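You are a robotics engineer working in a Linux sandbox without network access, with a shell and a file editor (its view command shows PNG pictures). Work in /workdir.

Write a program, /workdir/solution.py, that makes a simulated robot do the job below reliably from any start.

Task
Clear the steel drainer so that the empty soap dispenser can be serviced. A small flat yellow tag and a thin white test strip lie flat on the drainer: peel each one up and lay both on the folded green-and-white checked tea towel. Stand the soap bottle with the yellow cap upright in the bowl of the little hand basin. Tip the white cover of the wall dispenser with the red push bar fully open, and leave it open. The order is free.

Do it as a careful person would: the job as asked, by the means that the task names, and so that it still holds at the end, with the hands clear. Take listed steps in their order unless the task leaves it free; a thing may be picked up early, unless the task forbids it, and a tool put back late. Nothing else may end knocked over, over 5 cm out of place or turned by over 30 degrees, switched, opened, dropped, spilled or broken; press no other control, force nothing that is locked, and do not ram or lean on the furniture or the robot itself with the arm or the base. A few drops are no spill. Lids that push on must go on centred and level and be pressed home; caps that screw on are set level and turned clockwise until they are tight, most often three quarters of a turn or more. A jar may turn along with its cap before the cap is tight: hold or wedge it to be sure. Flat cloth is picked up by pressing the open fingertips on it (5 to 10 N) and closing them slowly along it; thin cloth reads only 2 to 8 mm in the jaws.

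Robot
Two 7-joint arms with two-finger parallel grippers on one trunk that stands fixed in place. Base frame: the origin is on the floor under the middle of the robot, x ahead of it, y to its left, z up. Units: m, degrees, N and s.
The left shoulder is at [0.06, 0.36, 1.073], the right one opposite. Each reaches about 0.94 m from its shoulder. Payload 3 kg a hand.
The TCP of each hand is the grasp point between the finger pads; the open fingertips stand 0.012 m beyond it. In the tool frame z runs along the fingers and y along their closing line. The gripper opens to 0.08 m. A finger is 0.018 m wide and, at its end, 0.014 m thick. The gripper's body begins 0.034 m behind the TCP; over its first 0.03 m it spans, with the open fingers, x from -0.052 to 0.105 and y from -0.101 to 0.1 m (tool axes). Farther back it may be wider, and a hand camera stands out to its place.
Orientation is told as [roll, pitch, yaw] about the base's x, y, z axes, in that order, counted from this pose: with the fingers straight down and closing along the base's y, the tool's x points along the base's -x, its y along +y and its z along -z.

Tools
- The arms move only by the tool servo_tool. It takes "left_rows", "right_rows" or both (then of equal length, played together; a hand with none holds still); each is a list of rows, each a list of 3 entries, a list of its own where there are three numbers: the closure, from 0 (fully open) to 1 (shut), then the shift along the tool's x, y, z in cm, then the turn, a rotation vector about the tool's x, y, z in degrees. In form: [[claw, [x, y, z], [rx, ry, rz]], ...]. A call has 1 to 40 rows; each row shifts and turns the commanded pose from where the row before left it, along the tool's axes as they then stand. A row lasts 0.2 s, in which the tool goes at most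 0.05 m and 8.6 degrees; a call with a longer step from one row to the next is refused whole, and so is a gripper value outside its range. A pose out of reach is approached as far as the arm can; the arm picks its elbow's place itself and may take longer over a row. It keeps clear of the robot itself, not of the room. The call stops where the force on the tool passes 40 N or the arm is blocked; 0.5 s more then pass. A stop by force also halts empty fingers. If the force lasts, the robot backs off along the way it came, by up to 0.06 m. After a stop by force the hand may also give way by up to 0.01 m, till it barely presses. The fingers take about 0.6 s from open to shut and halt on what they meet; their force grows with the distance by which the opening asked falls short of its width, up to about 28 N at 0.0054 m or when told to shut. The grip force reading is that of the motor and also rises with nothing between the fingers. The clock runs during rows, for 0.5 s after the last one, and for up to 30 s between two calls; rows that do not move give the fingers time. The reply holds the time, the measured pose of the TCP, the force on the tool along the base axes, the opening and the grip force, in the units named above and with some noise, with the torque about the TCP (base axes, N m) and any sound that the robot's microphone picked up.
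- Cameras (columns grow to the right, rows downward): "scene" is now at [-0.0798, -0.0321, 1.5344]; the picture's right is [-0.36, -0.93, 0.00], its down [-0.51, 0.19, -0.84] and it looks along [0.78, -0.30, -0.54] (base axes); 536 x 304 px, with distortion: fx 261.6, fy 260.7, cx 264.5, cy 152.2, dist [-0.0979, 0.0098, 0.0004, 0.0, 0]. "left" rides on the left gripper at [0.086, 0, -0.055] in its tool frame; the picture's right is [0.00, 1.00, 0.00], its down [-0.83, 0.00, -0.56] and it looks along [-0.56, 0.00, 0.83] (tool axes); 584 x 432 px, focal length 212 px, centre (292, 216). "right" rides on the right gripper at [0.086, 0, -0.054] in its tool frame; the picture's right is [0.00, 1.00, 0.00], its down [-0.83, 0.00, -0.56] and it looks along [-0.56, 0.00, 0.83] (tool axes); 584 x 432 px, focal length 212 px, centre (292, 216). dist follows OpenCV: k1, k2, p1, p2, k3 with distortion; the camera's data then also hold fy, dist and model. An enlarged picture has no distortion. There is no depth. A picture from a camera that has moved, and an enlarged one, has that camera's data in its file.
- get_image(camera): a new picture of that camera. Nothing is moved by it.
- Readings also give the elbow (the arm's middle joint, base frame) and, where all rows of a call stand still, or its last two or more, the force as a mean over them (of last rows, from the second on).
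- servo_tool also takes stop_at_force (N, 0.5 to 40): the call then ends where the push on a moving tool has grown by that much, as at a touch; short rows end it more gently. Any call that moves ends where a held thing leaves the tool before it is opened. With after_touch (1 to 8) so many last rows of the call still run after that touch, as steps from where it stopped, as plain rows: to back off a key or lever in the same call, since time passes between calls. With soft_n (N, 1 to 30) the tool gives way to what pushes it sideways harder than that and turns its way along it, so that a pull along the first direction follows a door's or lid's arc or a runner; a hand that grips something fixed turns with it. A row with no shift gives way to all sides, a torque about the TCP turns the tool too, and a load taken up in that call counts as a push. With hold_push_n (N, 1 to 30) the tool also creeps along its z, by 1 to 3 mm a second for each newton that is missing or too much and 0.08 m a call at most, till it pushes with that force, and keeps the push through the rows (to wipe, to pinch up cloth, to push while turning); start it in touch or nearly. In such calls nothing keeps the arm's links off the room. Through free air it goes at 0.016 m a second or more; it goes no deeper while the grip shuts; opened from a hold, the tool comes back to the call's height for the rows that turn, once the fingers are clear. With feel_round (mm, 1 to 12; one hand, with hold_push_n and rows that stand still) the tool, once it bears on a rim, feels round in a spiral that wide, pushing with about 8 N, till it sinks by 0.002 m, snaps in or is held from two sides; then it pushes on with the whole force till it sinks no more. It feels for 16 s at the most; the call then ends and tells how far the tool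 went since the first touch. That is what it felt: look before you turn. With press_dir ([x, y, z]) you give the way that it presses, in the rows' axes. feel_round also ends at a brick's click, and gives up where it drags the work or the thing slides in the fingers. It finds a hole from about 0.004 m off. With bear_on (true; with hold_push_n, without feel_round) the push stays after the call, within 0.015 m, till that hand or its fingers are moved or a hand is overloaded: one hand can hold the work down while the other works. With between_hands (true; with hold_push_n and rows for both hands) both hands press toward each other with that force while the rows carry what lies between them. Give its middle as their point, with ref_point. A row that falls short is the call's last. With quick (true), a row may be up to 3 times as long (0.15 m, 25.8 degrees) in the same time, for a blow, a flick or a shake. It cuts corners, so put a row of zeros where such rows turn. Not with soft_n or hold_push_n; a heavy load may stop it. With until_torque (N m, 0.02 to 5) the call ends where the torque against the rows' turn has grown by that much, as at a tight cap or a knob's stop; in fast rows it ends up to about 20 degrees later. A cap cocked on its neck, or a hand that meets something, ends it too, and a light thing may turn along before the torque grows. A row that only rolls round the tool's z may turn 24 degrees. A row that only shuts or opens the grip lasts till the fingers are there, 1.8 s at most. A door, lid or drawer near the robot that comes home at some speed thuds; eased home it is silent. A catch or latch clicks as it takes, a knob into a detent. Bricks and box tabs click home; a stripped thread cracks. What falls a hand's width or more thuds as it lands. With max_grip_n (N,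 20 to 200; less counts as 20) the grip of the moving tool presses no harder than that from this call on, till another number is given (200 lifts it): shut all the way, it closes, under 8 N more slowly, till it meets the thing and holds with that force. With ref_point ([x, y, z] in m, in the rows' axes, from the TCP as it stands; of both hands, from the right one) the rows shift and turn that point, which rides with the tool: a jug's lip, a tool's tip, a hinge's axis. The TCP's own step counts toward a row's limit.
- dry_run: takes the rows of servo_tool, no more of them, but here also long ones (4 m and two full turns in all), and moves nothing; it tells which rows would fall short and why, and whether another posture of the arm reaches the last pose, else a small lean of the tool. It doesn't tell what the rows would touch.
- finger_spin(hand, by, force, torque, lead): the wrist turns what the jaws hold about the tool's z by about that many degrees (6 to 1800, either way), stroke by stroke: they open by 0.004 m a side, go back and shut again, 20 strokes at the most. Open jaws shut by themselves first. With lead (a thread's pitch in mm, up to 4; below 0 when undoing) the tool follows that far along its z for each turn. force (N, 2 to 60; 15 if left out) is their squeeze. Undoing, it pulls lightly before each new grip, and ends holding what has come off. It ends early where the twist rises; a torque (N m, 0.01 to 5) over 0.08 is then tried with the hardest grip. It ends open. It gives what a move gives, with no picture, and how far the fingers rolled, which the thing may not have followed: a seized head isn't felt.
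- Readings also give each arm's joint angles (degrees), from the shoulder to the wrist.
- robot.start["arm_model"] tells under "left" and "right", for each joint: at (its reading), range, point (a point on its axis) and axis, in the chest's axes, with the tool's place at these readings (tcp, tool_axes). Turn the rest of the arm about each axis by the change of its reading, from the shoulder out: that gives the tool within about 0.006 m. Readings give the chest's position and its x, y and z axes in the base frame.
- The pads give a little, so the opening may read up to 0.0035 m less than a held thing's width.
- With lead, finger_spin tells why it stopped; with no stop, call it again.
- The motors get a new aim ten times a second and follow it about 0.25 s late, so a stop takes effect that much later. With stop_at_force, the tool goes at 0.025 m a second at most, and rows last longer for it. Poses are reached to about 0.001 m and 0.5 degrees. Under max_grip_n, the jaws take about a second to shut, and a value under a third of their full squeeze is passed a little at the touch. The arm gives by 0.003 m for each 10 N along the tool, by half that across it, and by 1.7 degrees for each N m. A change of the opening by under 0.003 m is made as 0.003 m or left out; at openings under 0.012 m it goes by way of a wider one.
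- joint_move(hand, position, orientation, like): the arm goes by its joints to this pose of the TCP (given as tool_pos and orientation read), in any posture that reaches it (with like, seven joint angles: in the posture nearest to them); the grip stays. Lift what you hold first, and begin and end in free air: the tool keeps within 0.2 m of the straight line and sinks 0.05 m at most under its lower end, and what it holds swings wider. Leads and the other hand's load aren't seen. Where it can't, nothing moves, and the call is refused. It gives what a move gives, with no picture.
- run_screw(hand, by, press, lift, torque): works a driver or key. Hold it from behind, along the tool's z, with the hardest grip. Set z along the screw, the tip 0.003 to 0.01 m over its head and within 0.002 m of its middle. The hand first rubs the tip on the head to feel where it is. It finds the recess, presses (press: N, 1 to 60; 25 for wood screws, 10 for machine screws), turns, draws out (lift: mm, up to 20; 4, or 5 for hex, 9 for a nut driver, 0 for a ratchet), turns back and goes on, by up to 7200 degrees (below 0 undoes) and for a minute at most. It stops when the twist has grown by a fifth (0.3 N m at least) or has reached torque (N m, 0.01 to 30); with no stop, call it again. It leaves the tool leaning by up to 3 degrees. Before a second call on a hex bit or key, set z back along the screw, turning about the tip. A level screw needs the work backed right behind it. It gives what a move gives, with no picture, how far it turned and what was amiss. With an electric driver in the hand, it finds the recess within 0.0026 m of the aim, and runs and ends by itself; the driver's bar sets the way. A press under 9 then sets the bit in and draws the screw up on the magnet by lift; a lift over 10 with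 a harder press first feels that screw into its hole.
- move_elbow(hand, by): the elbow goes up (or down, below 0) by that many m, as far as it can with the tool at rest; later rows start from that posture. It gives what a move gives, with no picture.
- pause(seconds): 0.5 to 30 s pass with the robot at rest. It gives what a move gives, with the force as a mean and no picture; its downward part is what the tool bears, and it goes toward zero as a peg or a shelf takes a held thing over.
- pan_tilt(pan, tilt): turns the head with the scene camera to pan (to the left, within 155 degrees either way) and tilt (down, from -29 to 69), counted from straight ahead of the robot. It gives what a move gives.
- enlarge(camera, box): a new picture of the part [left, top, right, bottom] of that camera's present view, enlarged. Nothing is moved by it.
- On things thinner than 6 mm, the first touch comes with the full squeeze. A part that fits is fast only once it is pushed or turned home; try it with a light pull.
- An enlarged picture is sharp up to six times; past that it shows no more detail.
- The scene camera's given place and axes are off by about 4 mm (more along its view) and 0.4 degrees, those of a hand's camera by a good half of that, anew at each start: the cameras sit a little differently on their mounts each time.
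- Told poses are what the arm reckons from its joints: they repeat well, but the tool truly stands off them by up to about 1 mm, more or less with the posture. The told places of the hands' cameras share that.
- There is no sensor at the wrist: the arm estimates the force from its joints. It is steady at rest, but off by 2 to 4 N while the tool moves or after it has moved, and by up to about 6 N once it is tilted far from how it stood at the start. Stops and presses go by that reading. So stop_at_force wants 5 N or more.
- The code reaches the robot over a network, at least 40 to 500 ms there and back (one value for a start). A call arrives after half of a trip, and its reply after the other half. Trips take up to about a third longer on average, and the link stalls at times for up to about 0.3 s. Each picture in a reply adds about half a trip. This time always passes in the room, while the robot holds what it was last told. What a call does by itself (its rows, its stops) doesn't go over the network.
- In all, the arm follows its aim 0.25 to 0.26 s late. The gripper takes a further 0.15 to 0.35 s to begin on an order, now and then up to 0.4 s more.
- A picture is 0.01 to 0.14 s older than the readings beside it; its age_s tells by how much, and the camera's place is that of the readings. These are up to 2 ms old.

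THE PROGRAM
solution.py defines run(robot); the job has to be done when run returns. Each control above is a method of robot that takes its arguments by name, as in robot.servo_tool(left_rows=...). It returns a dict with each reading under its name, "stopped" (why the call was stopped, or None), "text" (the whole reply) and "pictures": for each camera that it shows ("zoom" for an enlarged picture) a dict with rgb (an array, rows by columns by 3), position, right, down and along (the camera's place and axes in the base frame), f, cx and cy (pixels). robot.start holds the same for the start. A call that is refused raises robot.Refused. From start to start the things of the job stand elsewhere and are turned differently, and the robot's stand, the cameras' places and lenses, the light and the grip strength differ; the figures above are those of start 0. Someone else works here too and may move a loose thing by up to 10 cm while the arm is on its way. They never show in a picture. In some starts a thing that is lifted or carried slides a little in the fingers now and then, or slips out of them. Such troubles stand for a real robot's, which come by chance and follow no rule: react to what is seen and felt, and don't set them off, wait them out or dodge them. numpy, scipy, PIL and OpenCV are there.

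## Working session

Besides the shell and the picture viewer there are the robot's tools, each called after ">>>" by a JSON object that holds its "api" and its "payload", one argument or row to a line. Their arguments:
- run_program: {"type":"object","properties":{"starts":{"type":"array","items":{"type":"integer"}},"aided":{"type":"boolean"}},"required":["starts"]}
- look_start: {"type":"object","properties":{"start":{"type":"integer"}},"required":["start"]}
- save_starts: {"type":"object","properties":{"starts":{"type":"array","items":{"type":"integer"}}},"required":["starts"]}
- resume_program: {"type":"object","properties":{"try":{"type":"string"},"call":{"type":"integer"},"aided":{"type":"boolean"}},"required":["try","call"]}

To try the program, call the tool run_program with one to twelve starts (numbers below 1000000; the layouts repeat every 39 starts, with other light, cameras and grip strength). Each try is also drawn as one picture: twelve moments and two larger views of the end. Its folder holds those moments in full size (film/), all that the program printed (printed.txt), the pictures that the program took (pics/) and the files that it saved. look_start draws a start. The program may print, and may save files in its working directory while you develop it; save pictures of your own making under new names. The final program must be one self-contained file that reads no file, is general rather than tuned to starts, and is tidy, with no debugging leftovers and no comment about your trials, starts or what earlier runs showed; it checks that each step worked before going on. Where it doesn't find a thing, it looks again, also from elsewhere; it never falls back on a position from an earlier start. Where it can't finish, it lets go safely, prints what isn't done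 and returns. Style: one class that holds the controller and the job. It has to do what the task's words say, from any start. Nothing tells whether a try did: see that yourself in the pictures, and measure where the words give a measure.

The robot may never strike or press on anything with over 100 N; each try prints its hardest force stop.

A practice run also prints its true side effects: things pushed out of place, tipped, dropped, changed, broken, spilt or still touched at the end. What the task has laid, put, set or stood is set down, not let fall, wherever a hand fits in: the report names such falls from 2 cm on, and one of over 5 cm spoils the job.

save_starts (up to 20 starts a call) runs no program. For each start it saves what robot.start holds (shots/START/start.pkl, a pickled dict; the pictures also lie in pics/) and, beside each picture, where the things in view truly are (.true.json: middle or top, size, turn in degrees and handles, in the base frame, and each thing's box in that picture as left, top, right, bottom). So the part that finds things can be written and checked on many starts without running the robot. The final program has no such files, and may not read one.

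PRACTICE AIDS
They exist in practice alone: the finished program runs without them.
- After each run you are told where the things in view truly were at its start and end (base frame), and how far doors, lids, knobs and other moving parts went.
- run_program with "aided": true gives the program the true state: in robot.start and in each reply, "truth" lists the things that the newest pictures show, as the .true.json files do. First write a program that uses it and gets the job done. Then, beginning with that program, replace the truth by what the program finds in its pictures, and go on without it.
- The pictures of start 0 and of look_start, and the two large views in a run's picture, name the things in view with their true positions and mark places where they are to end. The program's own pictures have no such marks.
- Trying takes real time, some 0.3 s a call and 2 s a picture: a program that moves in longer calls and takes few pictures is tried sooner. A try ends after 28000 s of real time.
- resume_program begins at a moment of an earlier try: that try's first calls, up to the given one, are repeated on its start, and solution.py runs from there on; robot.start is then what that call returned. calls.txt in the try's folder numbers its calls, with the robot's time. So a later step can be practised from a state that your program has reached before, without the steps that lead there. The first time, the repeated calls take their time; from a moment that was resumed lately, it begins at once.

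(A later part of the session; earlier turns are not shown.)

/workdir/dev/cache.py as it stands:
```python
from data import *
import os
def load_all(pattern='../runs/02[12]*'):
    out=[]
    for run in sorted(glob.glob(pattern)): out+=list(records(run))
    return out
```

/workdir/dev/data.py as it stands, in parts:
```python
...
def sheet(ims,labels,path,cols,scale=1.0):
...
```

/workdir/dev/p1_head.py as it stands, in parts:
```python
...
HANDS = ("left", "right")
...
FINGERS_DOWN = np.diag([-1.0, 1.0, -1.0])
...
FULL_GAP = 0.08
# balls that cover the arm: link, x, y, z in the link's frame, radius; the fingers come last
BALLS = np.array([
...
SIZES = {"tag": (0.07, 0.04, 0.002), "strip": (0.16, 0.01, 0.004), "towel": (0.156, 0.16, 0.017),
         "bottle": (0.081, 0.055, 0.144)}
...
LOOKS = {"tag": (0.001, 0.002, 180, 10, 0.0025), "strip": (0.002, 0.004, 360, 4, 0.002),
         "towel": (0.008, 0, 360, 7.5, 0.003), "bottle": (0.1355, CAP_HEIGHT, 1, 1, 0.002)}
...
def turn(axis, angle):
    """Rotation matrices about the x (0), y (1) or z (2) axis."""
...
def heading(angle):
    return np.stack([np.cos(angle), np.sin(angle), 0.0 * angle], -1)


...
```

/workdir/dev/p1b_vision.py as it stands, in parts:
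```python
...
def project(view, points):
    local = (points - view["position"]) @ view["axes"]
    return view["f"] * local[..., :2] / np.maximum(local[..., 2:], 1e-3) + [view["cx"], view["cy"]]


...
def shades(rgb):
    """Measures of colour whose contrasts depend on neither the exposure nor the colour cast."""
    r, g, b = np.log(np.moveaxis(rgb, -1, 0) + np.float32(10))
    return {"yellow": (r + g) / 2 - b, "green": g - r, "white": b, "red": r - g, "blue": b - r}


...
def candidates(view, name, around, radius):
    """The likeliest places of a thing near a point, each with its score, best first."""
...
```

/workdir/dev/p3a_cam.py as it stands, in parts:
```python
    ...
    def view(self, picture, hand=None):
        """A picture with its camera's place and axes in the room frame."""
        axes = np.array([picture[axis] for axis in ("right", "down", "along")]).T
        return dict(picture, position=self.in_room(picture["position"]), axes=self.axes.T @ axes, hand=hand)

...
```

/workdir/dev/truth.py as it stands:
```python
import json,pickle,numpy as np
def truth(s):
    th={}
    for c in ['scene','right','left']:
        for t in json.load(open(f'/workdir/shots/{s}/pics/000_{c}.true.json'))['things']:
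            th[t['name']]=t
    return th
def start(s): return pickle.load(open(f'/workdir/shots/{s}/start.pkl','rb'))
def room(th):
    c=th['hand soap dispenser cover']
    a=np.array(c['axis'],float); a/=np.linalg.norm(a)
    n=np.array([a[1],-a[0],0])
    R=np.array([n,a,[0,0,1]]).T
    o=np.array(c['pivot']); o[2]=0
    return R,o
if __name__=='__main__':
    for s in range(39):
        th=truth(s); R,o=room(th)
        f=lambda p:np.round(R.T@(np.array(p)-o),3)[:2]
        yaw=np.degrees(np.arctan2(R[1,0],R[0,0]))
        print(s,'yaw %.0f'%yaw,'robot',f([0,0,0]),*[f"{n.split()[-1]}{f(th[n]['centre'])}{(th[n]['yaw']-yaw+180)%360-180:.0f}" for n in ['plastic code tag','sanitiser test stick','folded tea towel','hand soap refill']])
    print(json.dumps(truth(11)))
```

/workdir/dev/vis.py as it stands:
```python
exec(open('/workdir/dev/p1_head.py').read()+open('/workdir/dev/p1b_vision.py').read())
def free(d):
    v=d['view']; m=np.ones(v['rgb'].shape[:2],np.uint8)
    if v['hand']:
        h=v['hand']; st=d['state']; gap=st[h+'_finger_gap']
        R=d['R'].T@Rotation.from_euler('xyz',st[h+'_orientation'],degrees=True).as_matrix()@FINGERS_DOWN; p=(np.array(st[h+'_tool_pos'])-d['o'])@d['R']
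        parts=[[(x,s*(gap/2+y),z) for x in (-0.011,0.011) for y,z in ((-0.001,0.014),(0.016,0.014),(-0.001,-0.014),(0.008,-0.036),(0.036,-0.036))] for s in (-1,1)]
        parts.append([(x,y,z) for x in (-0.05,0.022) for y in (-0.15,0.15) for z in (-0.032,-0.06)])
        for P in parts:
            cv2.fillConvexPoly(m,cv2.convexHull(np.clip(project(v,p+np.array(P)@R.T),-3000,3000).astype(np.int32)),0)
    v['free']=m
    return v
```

View /workdir/view/a.png

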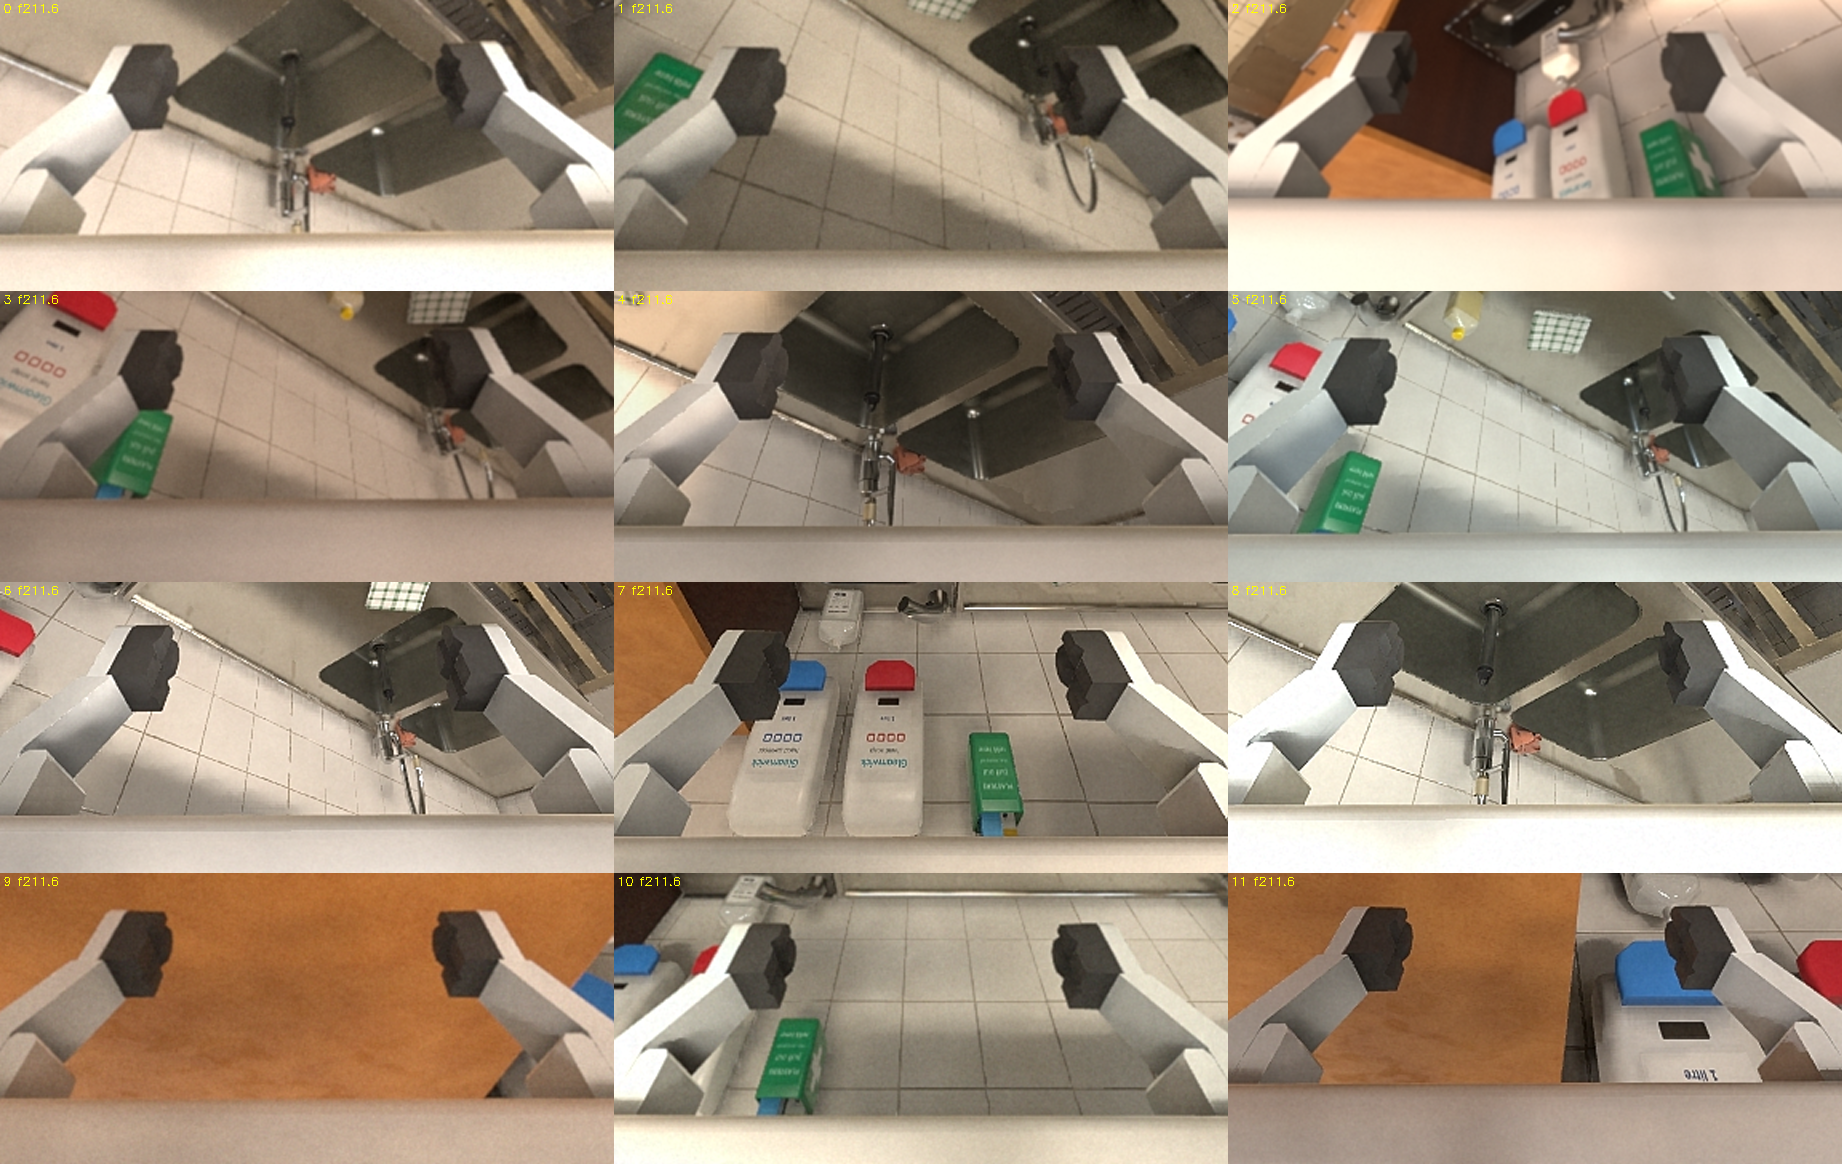

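```bash
cd /workdir/dev; cat >> p1b_vision.py <<'EOF'


def mount_error(view, pose):
    """Where a hand's camera truly is, against its told place, by the edges of its open fingers' pads."""
    edges = np.concatenate([np.linspace(a, b, 11)[2:-2] for a, b in zip(PAD_EDGE, PAD_EDGE[1:])])
    bright = cv2.GaussianBlur(shades(view["rgb"])["white"], (0, 0), 0.8)
    best = np.zeros(3)
    for reach in (0.009, 0.0012):
        offsets = best + np.array(list(product(np.linspace(-reach, reach, 19), repeat=3)))
        score = 0
        for side in (-1, 1):
            points = pose[0] + (edges * [1, side, 1] - offsets[:, None]) @ pose[1].T
            pixels = project(view, points).astype(np.float32)
            finger, pad = (cv2.remap(bright, pixels + np.float32([aside, 0]), None, cv2.INTER_LINEAR)
                           for aside in (2 * side, -2 * side))
            score += np.tanh((finger - pad) / 0.6).mean(-1) / 2
        best = offsets[score.argmax()]
    return best, score.max()
EOF
cat > calib.py <<'EOF'
from vis import *
import vis
from truth import start
np.set_printoptions(precision=1,suppress=True,linewidth=200)
def sv(st,h):
    p=st['pictures'][h]; R=Rotation.from_euler('xyz',st[h+'_orientation'],degrees=True).as_matrix()@FINGERS_DOWN
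    return dict(p,axes=np.array([p[a] for a in('right','down','along')]).T),(np.array(st[h+'_tool_pos']),R)
if __name__=='__main__':
    V=[sv(start(s),h) for s in range(39) for h in HANDS]
    E=np.array([(0.009,0.0495,0.0105),(0.009,0.0485,-0.0065),(-0.009,0.0485,-0.0065)])
    def run(E,V):
        vis.PAD_EDGE=E; r=[mount_error(*v) for v in V]
        return np.array([x[0] for x in r]),np.array([x[1] for x in r])
    o,s=run(E,V[:24]); best=s.mean(); print(best)
    for it in range(2):
      for idx in ((0,1),(2,1)):
        for dlt in (0.0005,-0.0005):
            while True:
                F=E.copy(); F[idx]+=dlt/(it+1); o,s=run(F,V[:24])
                if s.mean()>best: best,E=s.mean(),F
                else: break
    o,s=run(E,V); E[:,0]-=np.median(o[:,0]); E[:,2]-=np.median(o[:,2]); o,s=run(E,V)
    print(E.round(4).tolist()); print('mean',o.mean(0)*1000,'sd',o.std(0)*1000,'max',np.abs(o).max(0)*1000,np.sort(s)[:10]*100,np.median(s))
    import cv2
    from data import sheet
    ims=[]
    for k in np.argsort(s)[:9]:
        v,pose=V[k]; im=cv2.resize(v['rgb'],None,fx=2,fy=2)
        for side in(-1,1):
            px=project(v,pose[0]+(E*[1,side,1]-o[k])@pose[1].T); cv2.polylines(im,[np.round(px*2+0.5).astype(np.int32)],False,(255,0,255),1)
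        ims.append(im[500:700,280:890])
    sheet(ims,['']*9,'/workdir/view/a.png',3)
EOF
python calib.py
```

```text
0.9185049
[[0.0101, 0.0488, 0.011], [0.0101, 0.0485, -0.006], [-0.0079, 0.048, -0.006]]
mean [ 0.   0.3 -0.5] sd [1.8 1.3 2.8] max [5.7 4.1 8.7] [85.9 86.1 87.1 87.3 88.3 88.6 88.8 88.9 89.  89.3] 0.9211564
```

View /workdir/view/a.png

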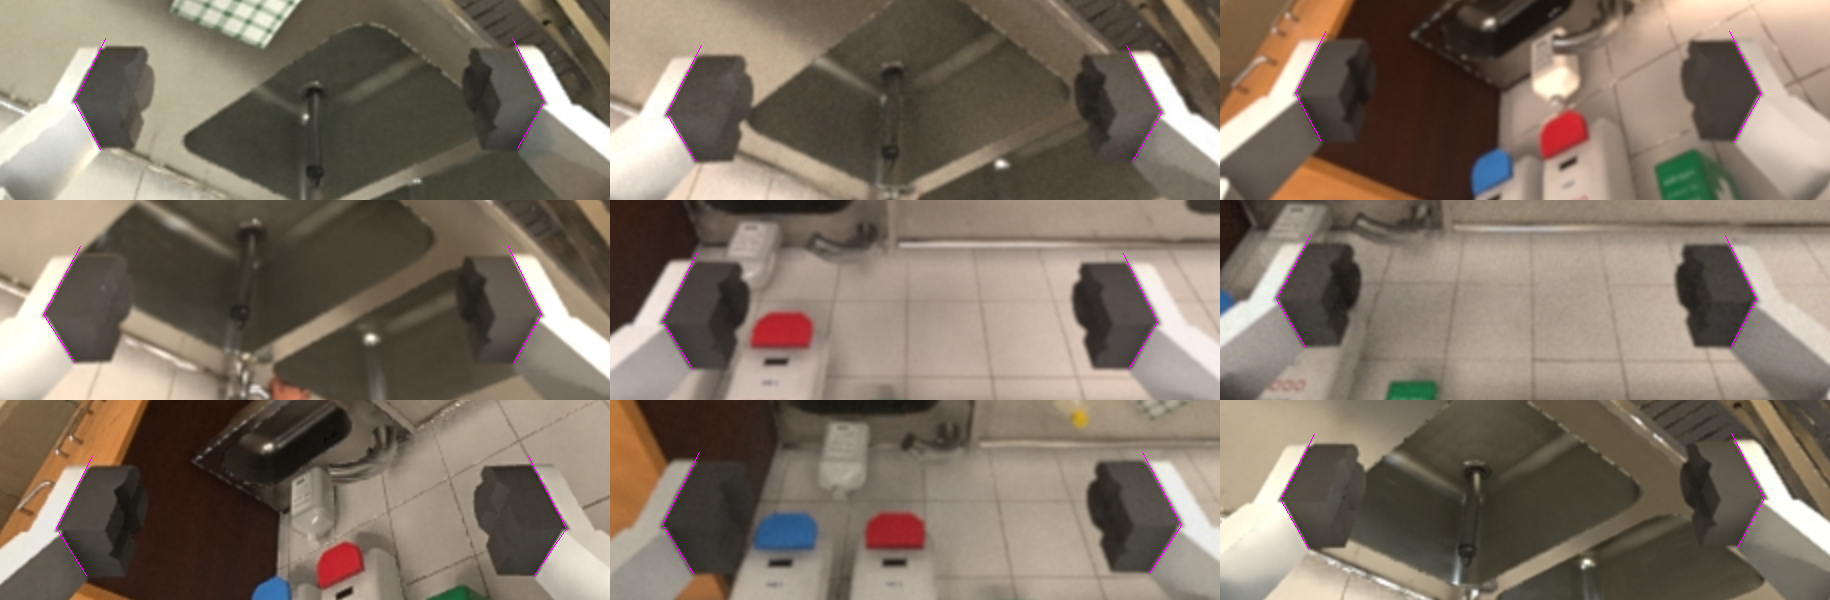

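```bash
cd /workdir/dev; python - <<'EOF'
s=open('p1_head.py').read()
s=s.replace('''# balls that cover the arm''','''PAD_EDGE = np.array([(0.01, 0.0488, 0.011), (0.01, 0.0485, -0.006), (-0.008, 0.048, -0.006)])   # of an open finger
# balls that cover the arm''')
open('p1_head.py','w').write(s)
s=open('p1b_vision.py').read()
s=s.replace("for reach in (0.009, 0.0012):","for reach in (0.012, 0.0015):").replace("reach, 19)","reach, 21)")
open('p1b_vision.py','w').write(s)
s=open('vis.py').read()
s=s.replace("def free(d):\n    v=d['view'];","""_cal={}
def cal(s,h):
    from calib import sv
    from truth import start
    if (s,h) not in _cal: _cal[s,h]=mount_error(*sv(start(s),h))[0]
    return _cal[s,h]
def free(d):
    v=dict(d['view']);""").replace("        parts=[[","        v['position']=v['position']+R@cal(d['s'],h)\n        parts=[[")
s=s.replace("((-0.001,0.014),(0.016,0.014),(-0.001,-0.014),(0.008,-0.036),(0.036,-0.036))","((-0.0005,0.011),(0.015,0.011),(-0.0005,-0.01),(0.008,-0.036),(0.034,-0.036))").replace("(-0.05,0.022)","(-0.05,0.021)").replace("(-0.032,-0.06)","(-0.034,-0.06)")
open('vis.py','w').write(s)
EOF
python - <<'EOF'
from cache import *
from vis import *
D=[d for d in load_all('../runs/022_start[12]') if d['view']['hand']]
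ims=[]
for d in D[::2][:12]:
    v=free(d); im=v['rgb'].copy(); cs,_=cv2.findContours(v['free'],cv2.RETR_LIST,cv2.CHAIN_APPROX_SIMPLE); cv2.drawContours(im,cs,-1,(255,0,255),1); ims.append(im[220:])
sheet(ims,['']*12,'/workdir/view/a.png',3,1)
EOF
export OMP_NUM_THREADS=1; (python evalhand.py tag; python evalhand.py bottle;python evalhand.py towel) > /tmp/a.txt 2>&1 & python evalhand.py strip; wait; cat /tmp/a.txt
```

```text
strip 42 err median 1.3 score median 0.99
11#17  look strip    s 0.85 fine 0.83 false 0.64 err 0.4 -1.2 yaw 0.2 t 0.3
11#19  after strip   s 1.00 fine 0.97 false 0.78 err -0.5 -0.7 yaw 0.2 t 0.5
14#17  look strip    s 0.75 fine 0.75 false 0.61 err 1.7 -0.8 yaw -0.6 t 0.2
17#16  look strip    s 0.86 fine 0.82 false 0.68 err 0.9 1.2 yaw -0.4 t 0.2
17#18  after strip   s 1.00 fine 0.97 false 0.78 err -0.2 0.6 yaw -0.4 t 0.2
2#17   look strip    s 0.96 fine 0.72 false 0.63 err 3.1 1.2 yaw 0.2 t 0.2
20#29  after strip   s 0.81 fine 0.76 false 0.73 err 1.0 -0.6 yaw 1.2 t 0.3
20#34  look strip    s 0.99 fine 0.88 false 0.62 err 2.4 -0.0 yaw -1.2 t 0.2
25#17  look strip    s 0.99 fine 0.71 false 0.74 err 1.2 0.1 yaw -0.8 t 0.2
37#25  after strip   s 0.98 fine 0.93 false 0.79 err -1.4 -1.4 yaw -0.4 t 0.3
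5#20   look strip    s 1.00 fine 0.93 false 0.77 err 0.7 -0.4 yaw 0.2 t 0.3
8#23   look strip    s 0.97 fine 0.78 false 0.65 err -0.0 2.3 yaw -0.4 t 0.2
8#24   look strip    s 1.00 fine 0.72 false 0.68 err 1.5 1.0 yaw 0.4 t 0.2
8#26   after strip   s 1.00 fine 0.85 false 0.75 err 4.5 -0.2 yaw 0.2 t 0.3
tag 56 err median 1.4 score median 0.99
1#11   look tag      s 0.85 fine 0.72 false 0.45 err -1.3 0.7 yaw -1.0 t 0.0
17#11  after tag     s 0.68 fine 0.67 false 0.40 err 0.5 0.1 yaw 0.0 t 0.0
25#12  after tag     s 0.66 fine 0.64 false 0.40 err -1.2 2.8 yaw 4.0 t 0.0
27#14  look tag      s 0.98 fine 0.94 false 0.43 err -0.5 -1.5 yaw 1.0 t 0.1
31#13  look tag      s 0.98 fine 0.88 false 0.45 err 1.9 0.4 yaw 0.0 t 0.1
37#11  after tag     s 0.40 fine 0.41 false 0.40 err -35.8 -15.0 yaw -74.0 t 0.0
37#16  look tag      s 0.85 fine 0.61 false 0.40 err -0.6 0.1 yaw -4.0 t 0.0
37#9   look tag      s 0.89 fine 0.59 false 0.40 err -0.4 2.3 yaw -2.0 t 0.0
5#11   look tag      s 0.99 fine 0.96 false 0.40 err 3.1 3.0 yaw 1.0 t 0.0
8#11   look tag      s 0.85 fine 0.75 false 0.45 err 2.8 0.6 yaw 0.0 t 0.0
8#12   after tag     s 0.67 fine 0.64 false 0.40 err 1.8 0.6 yaw 1.0 t 0.0
8#16   look tag      s 0.99 fine 0.89 false 0.40 err 4.1 0.5 yaw -3.0 t 0.0
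8#19   after tag     s 0.99 fine 0.95 false 0.40 err 3.7 1.7 yaw 0.0 t 0.1
bottle 42 err median 2.9 score median 0.98
1#5    look bottle   s 0.96 fine 0.80 false 0.40 err 2.8 -5.1 yaw 3.0 t 0.0
1#6    after bottle  s 0.98 fine 0.88 false 0.27 err 0.9 -5.0 yaw -31.0 t 0.0
11#5   after bottle  s 0.99 fine 0.80 false 0.83 err -0.3 1.5 yaw 62.0 t 0.0
14#5   after bottle  s 0.99 fine 0.83 false 0.69 err -1.4 -0.4 yaw 20.0 t 0.0
17#4   look bottle   s 0.79 fine 0.67 false 0.40 err -2.8 -1.5 yaw -9.0 t 0.0
2#4    look bottle   s 0.98 fine 0.67 false 0.63 err -0.0 0.9 yaw 12.0 t 0.0
20#4   look bottle   s 0.80 fine 0.60 false 0.40 err 1.5 1.9 yaw -24.0 t 0.0
20#5   after bottle  s 0.97 fine 0.51 false 0.41 err 1.6 3.3 yaw -13.0 t 0.0
37#3   look bottle   s 0.84 fine 0.53 false 0.46 err -0.4 -2.1 yaw 26.0 t 0.0
37#4   look bottle   s 0.80 fine 0.58 false 0.46 err -0.7 -4.3 yaw 26.0 t 0.0
5#6    after bottle  s 0.99 fine 0.92 false 0.40 err 0.5 -4.4 yaw -55.0 t 0.0
8#5    look bottle   s 0.98 fine 0.52 false 0.59 err -1.8 2.6 yaw -88.0 t 0.0
towel 55 err median 2.8 score median 0.75
11#18  look towel    s 0.64 fine 0.65 false 0.46 err -1.0 0.4 yaw -1.0 t 0.2
20#22  look towel    s 0.69 fine 0.72 false 0.55 err -0.5 -13.9 yaw 177.0 t 0.2
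20#29  after strip   s 0.51 fine 0.50 false 0.46 err -4.5 -12.0 yaw 87.0 t 0.2
20#35  look towel    s 0.61 fine 0.66 false 0.53 err 1.6 0.7 yaw -1.5 t 0.2
20#36  after strip   s 0.73 fine 0.79 false 0.46 err -0.2 -15.4 yaw -180.0 t 0.2
25#11  look towel    s 0.74 fine 0.74 false 0.74 err -0.7 -0.9 yaw -1.0 t 0.2
27#15  look towel    s 0.71 fine 0.72 false 0.68 err 8.6 -5.3 yaw -91.5 t 0.2
31#15  look towel    s 0.60 fine 0.62 false 0.52 err 1.4 -6.2 yaw -2.0 t 0.2
5#21   look towel    s 0.71 fine 0.68 false 0.28 err 8.9 -10.8 yaw -88.5 t 0.4
8#18   look towel    s 0.75 fine 0.73 false 0.75 err 36.1 -1.7 yaw -3.5 t 0.2
8#19   after tag     s 0.85 fine 0.90 false 0.68 err 0.7 2.9 yaw -2.0 t 0.2
```

View /workdir/view/a.png

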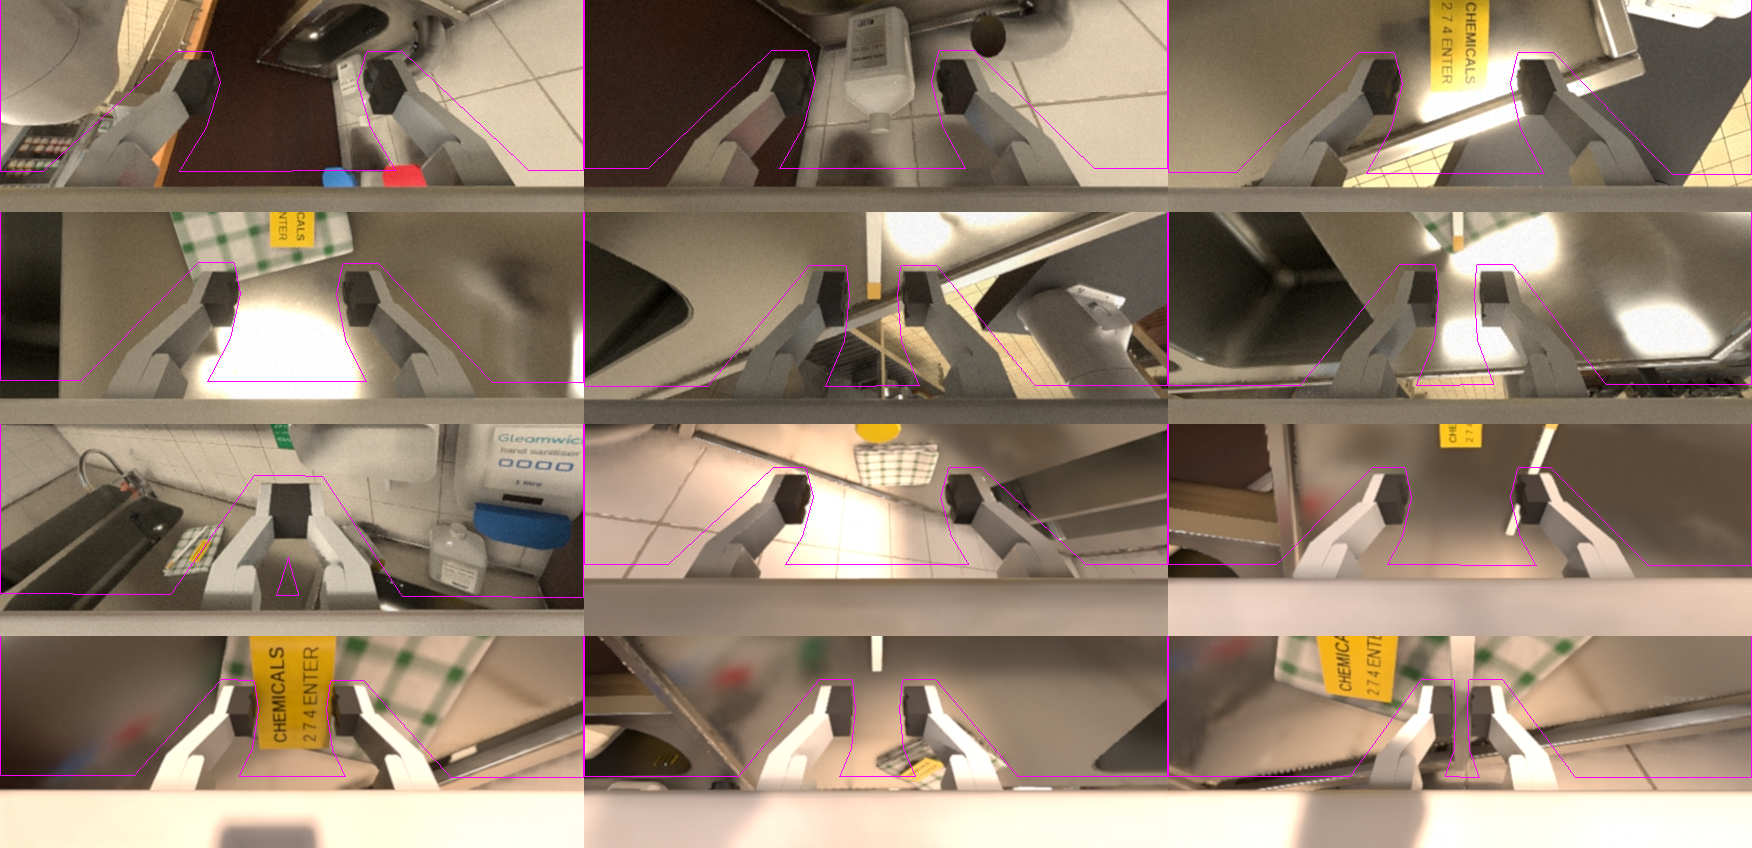

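```bash
cd /workdir/dev; cat > draw.py <<'EOF'
from vis import *
def draw(im,v,name,th,col):
    if name=='bottle':
        P=th.at+[0,0,0.144]+0.014*heading(np.linspace(0,6.3,20))
    else:
        x,y=np.array(SIZES[name][:2])/2
        P=th.at+[0,0,LOOKS[name][0]]+np.array([(x,0,0),(x,y,0),(-x,y,0),(-x,-y,0),(x,-y,0),(x,0,0),(x*0.7,0,0)])@turn(2,th.yaw).T
    cv2.polylines(im,[np.clip(project(v,P),-2000,2000).astype(np.int32)],False,col,1)
EOF
python - <<'EOF'
from cache import *
from draw import *
D={d['id'][9:]:d for d in load_all()}
ims=[];ls=[]
for name,ids in (('towel','8#18 25#11 27#15 31#15 20#22 20#36 5#21 11#18'),('strip','11#19 17#18 37#25 5#20 25#17 20#29 14#17 8#24')):
  for i in ids.split():
    d=D[i]; v=free(d); im=v['rgb'].copy(); c=candidates(v,name,d['T'][name][0],0.13)
    for (s,t),col in list(zip(c,((255,0,255),(0,255,255),(0,0,255))))[::-1]: draw(im,v,name,t,col)
    ims.append(im); ls.append(i+' '+' '.join('%.2f'%s for s,_ in c))
sheet(ims,ls,'/workdir/view/a.png',4,0.8)
EOF
```

```text
(no output)
```

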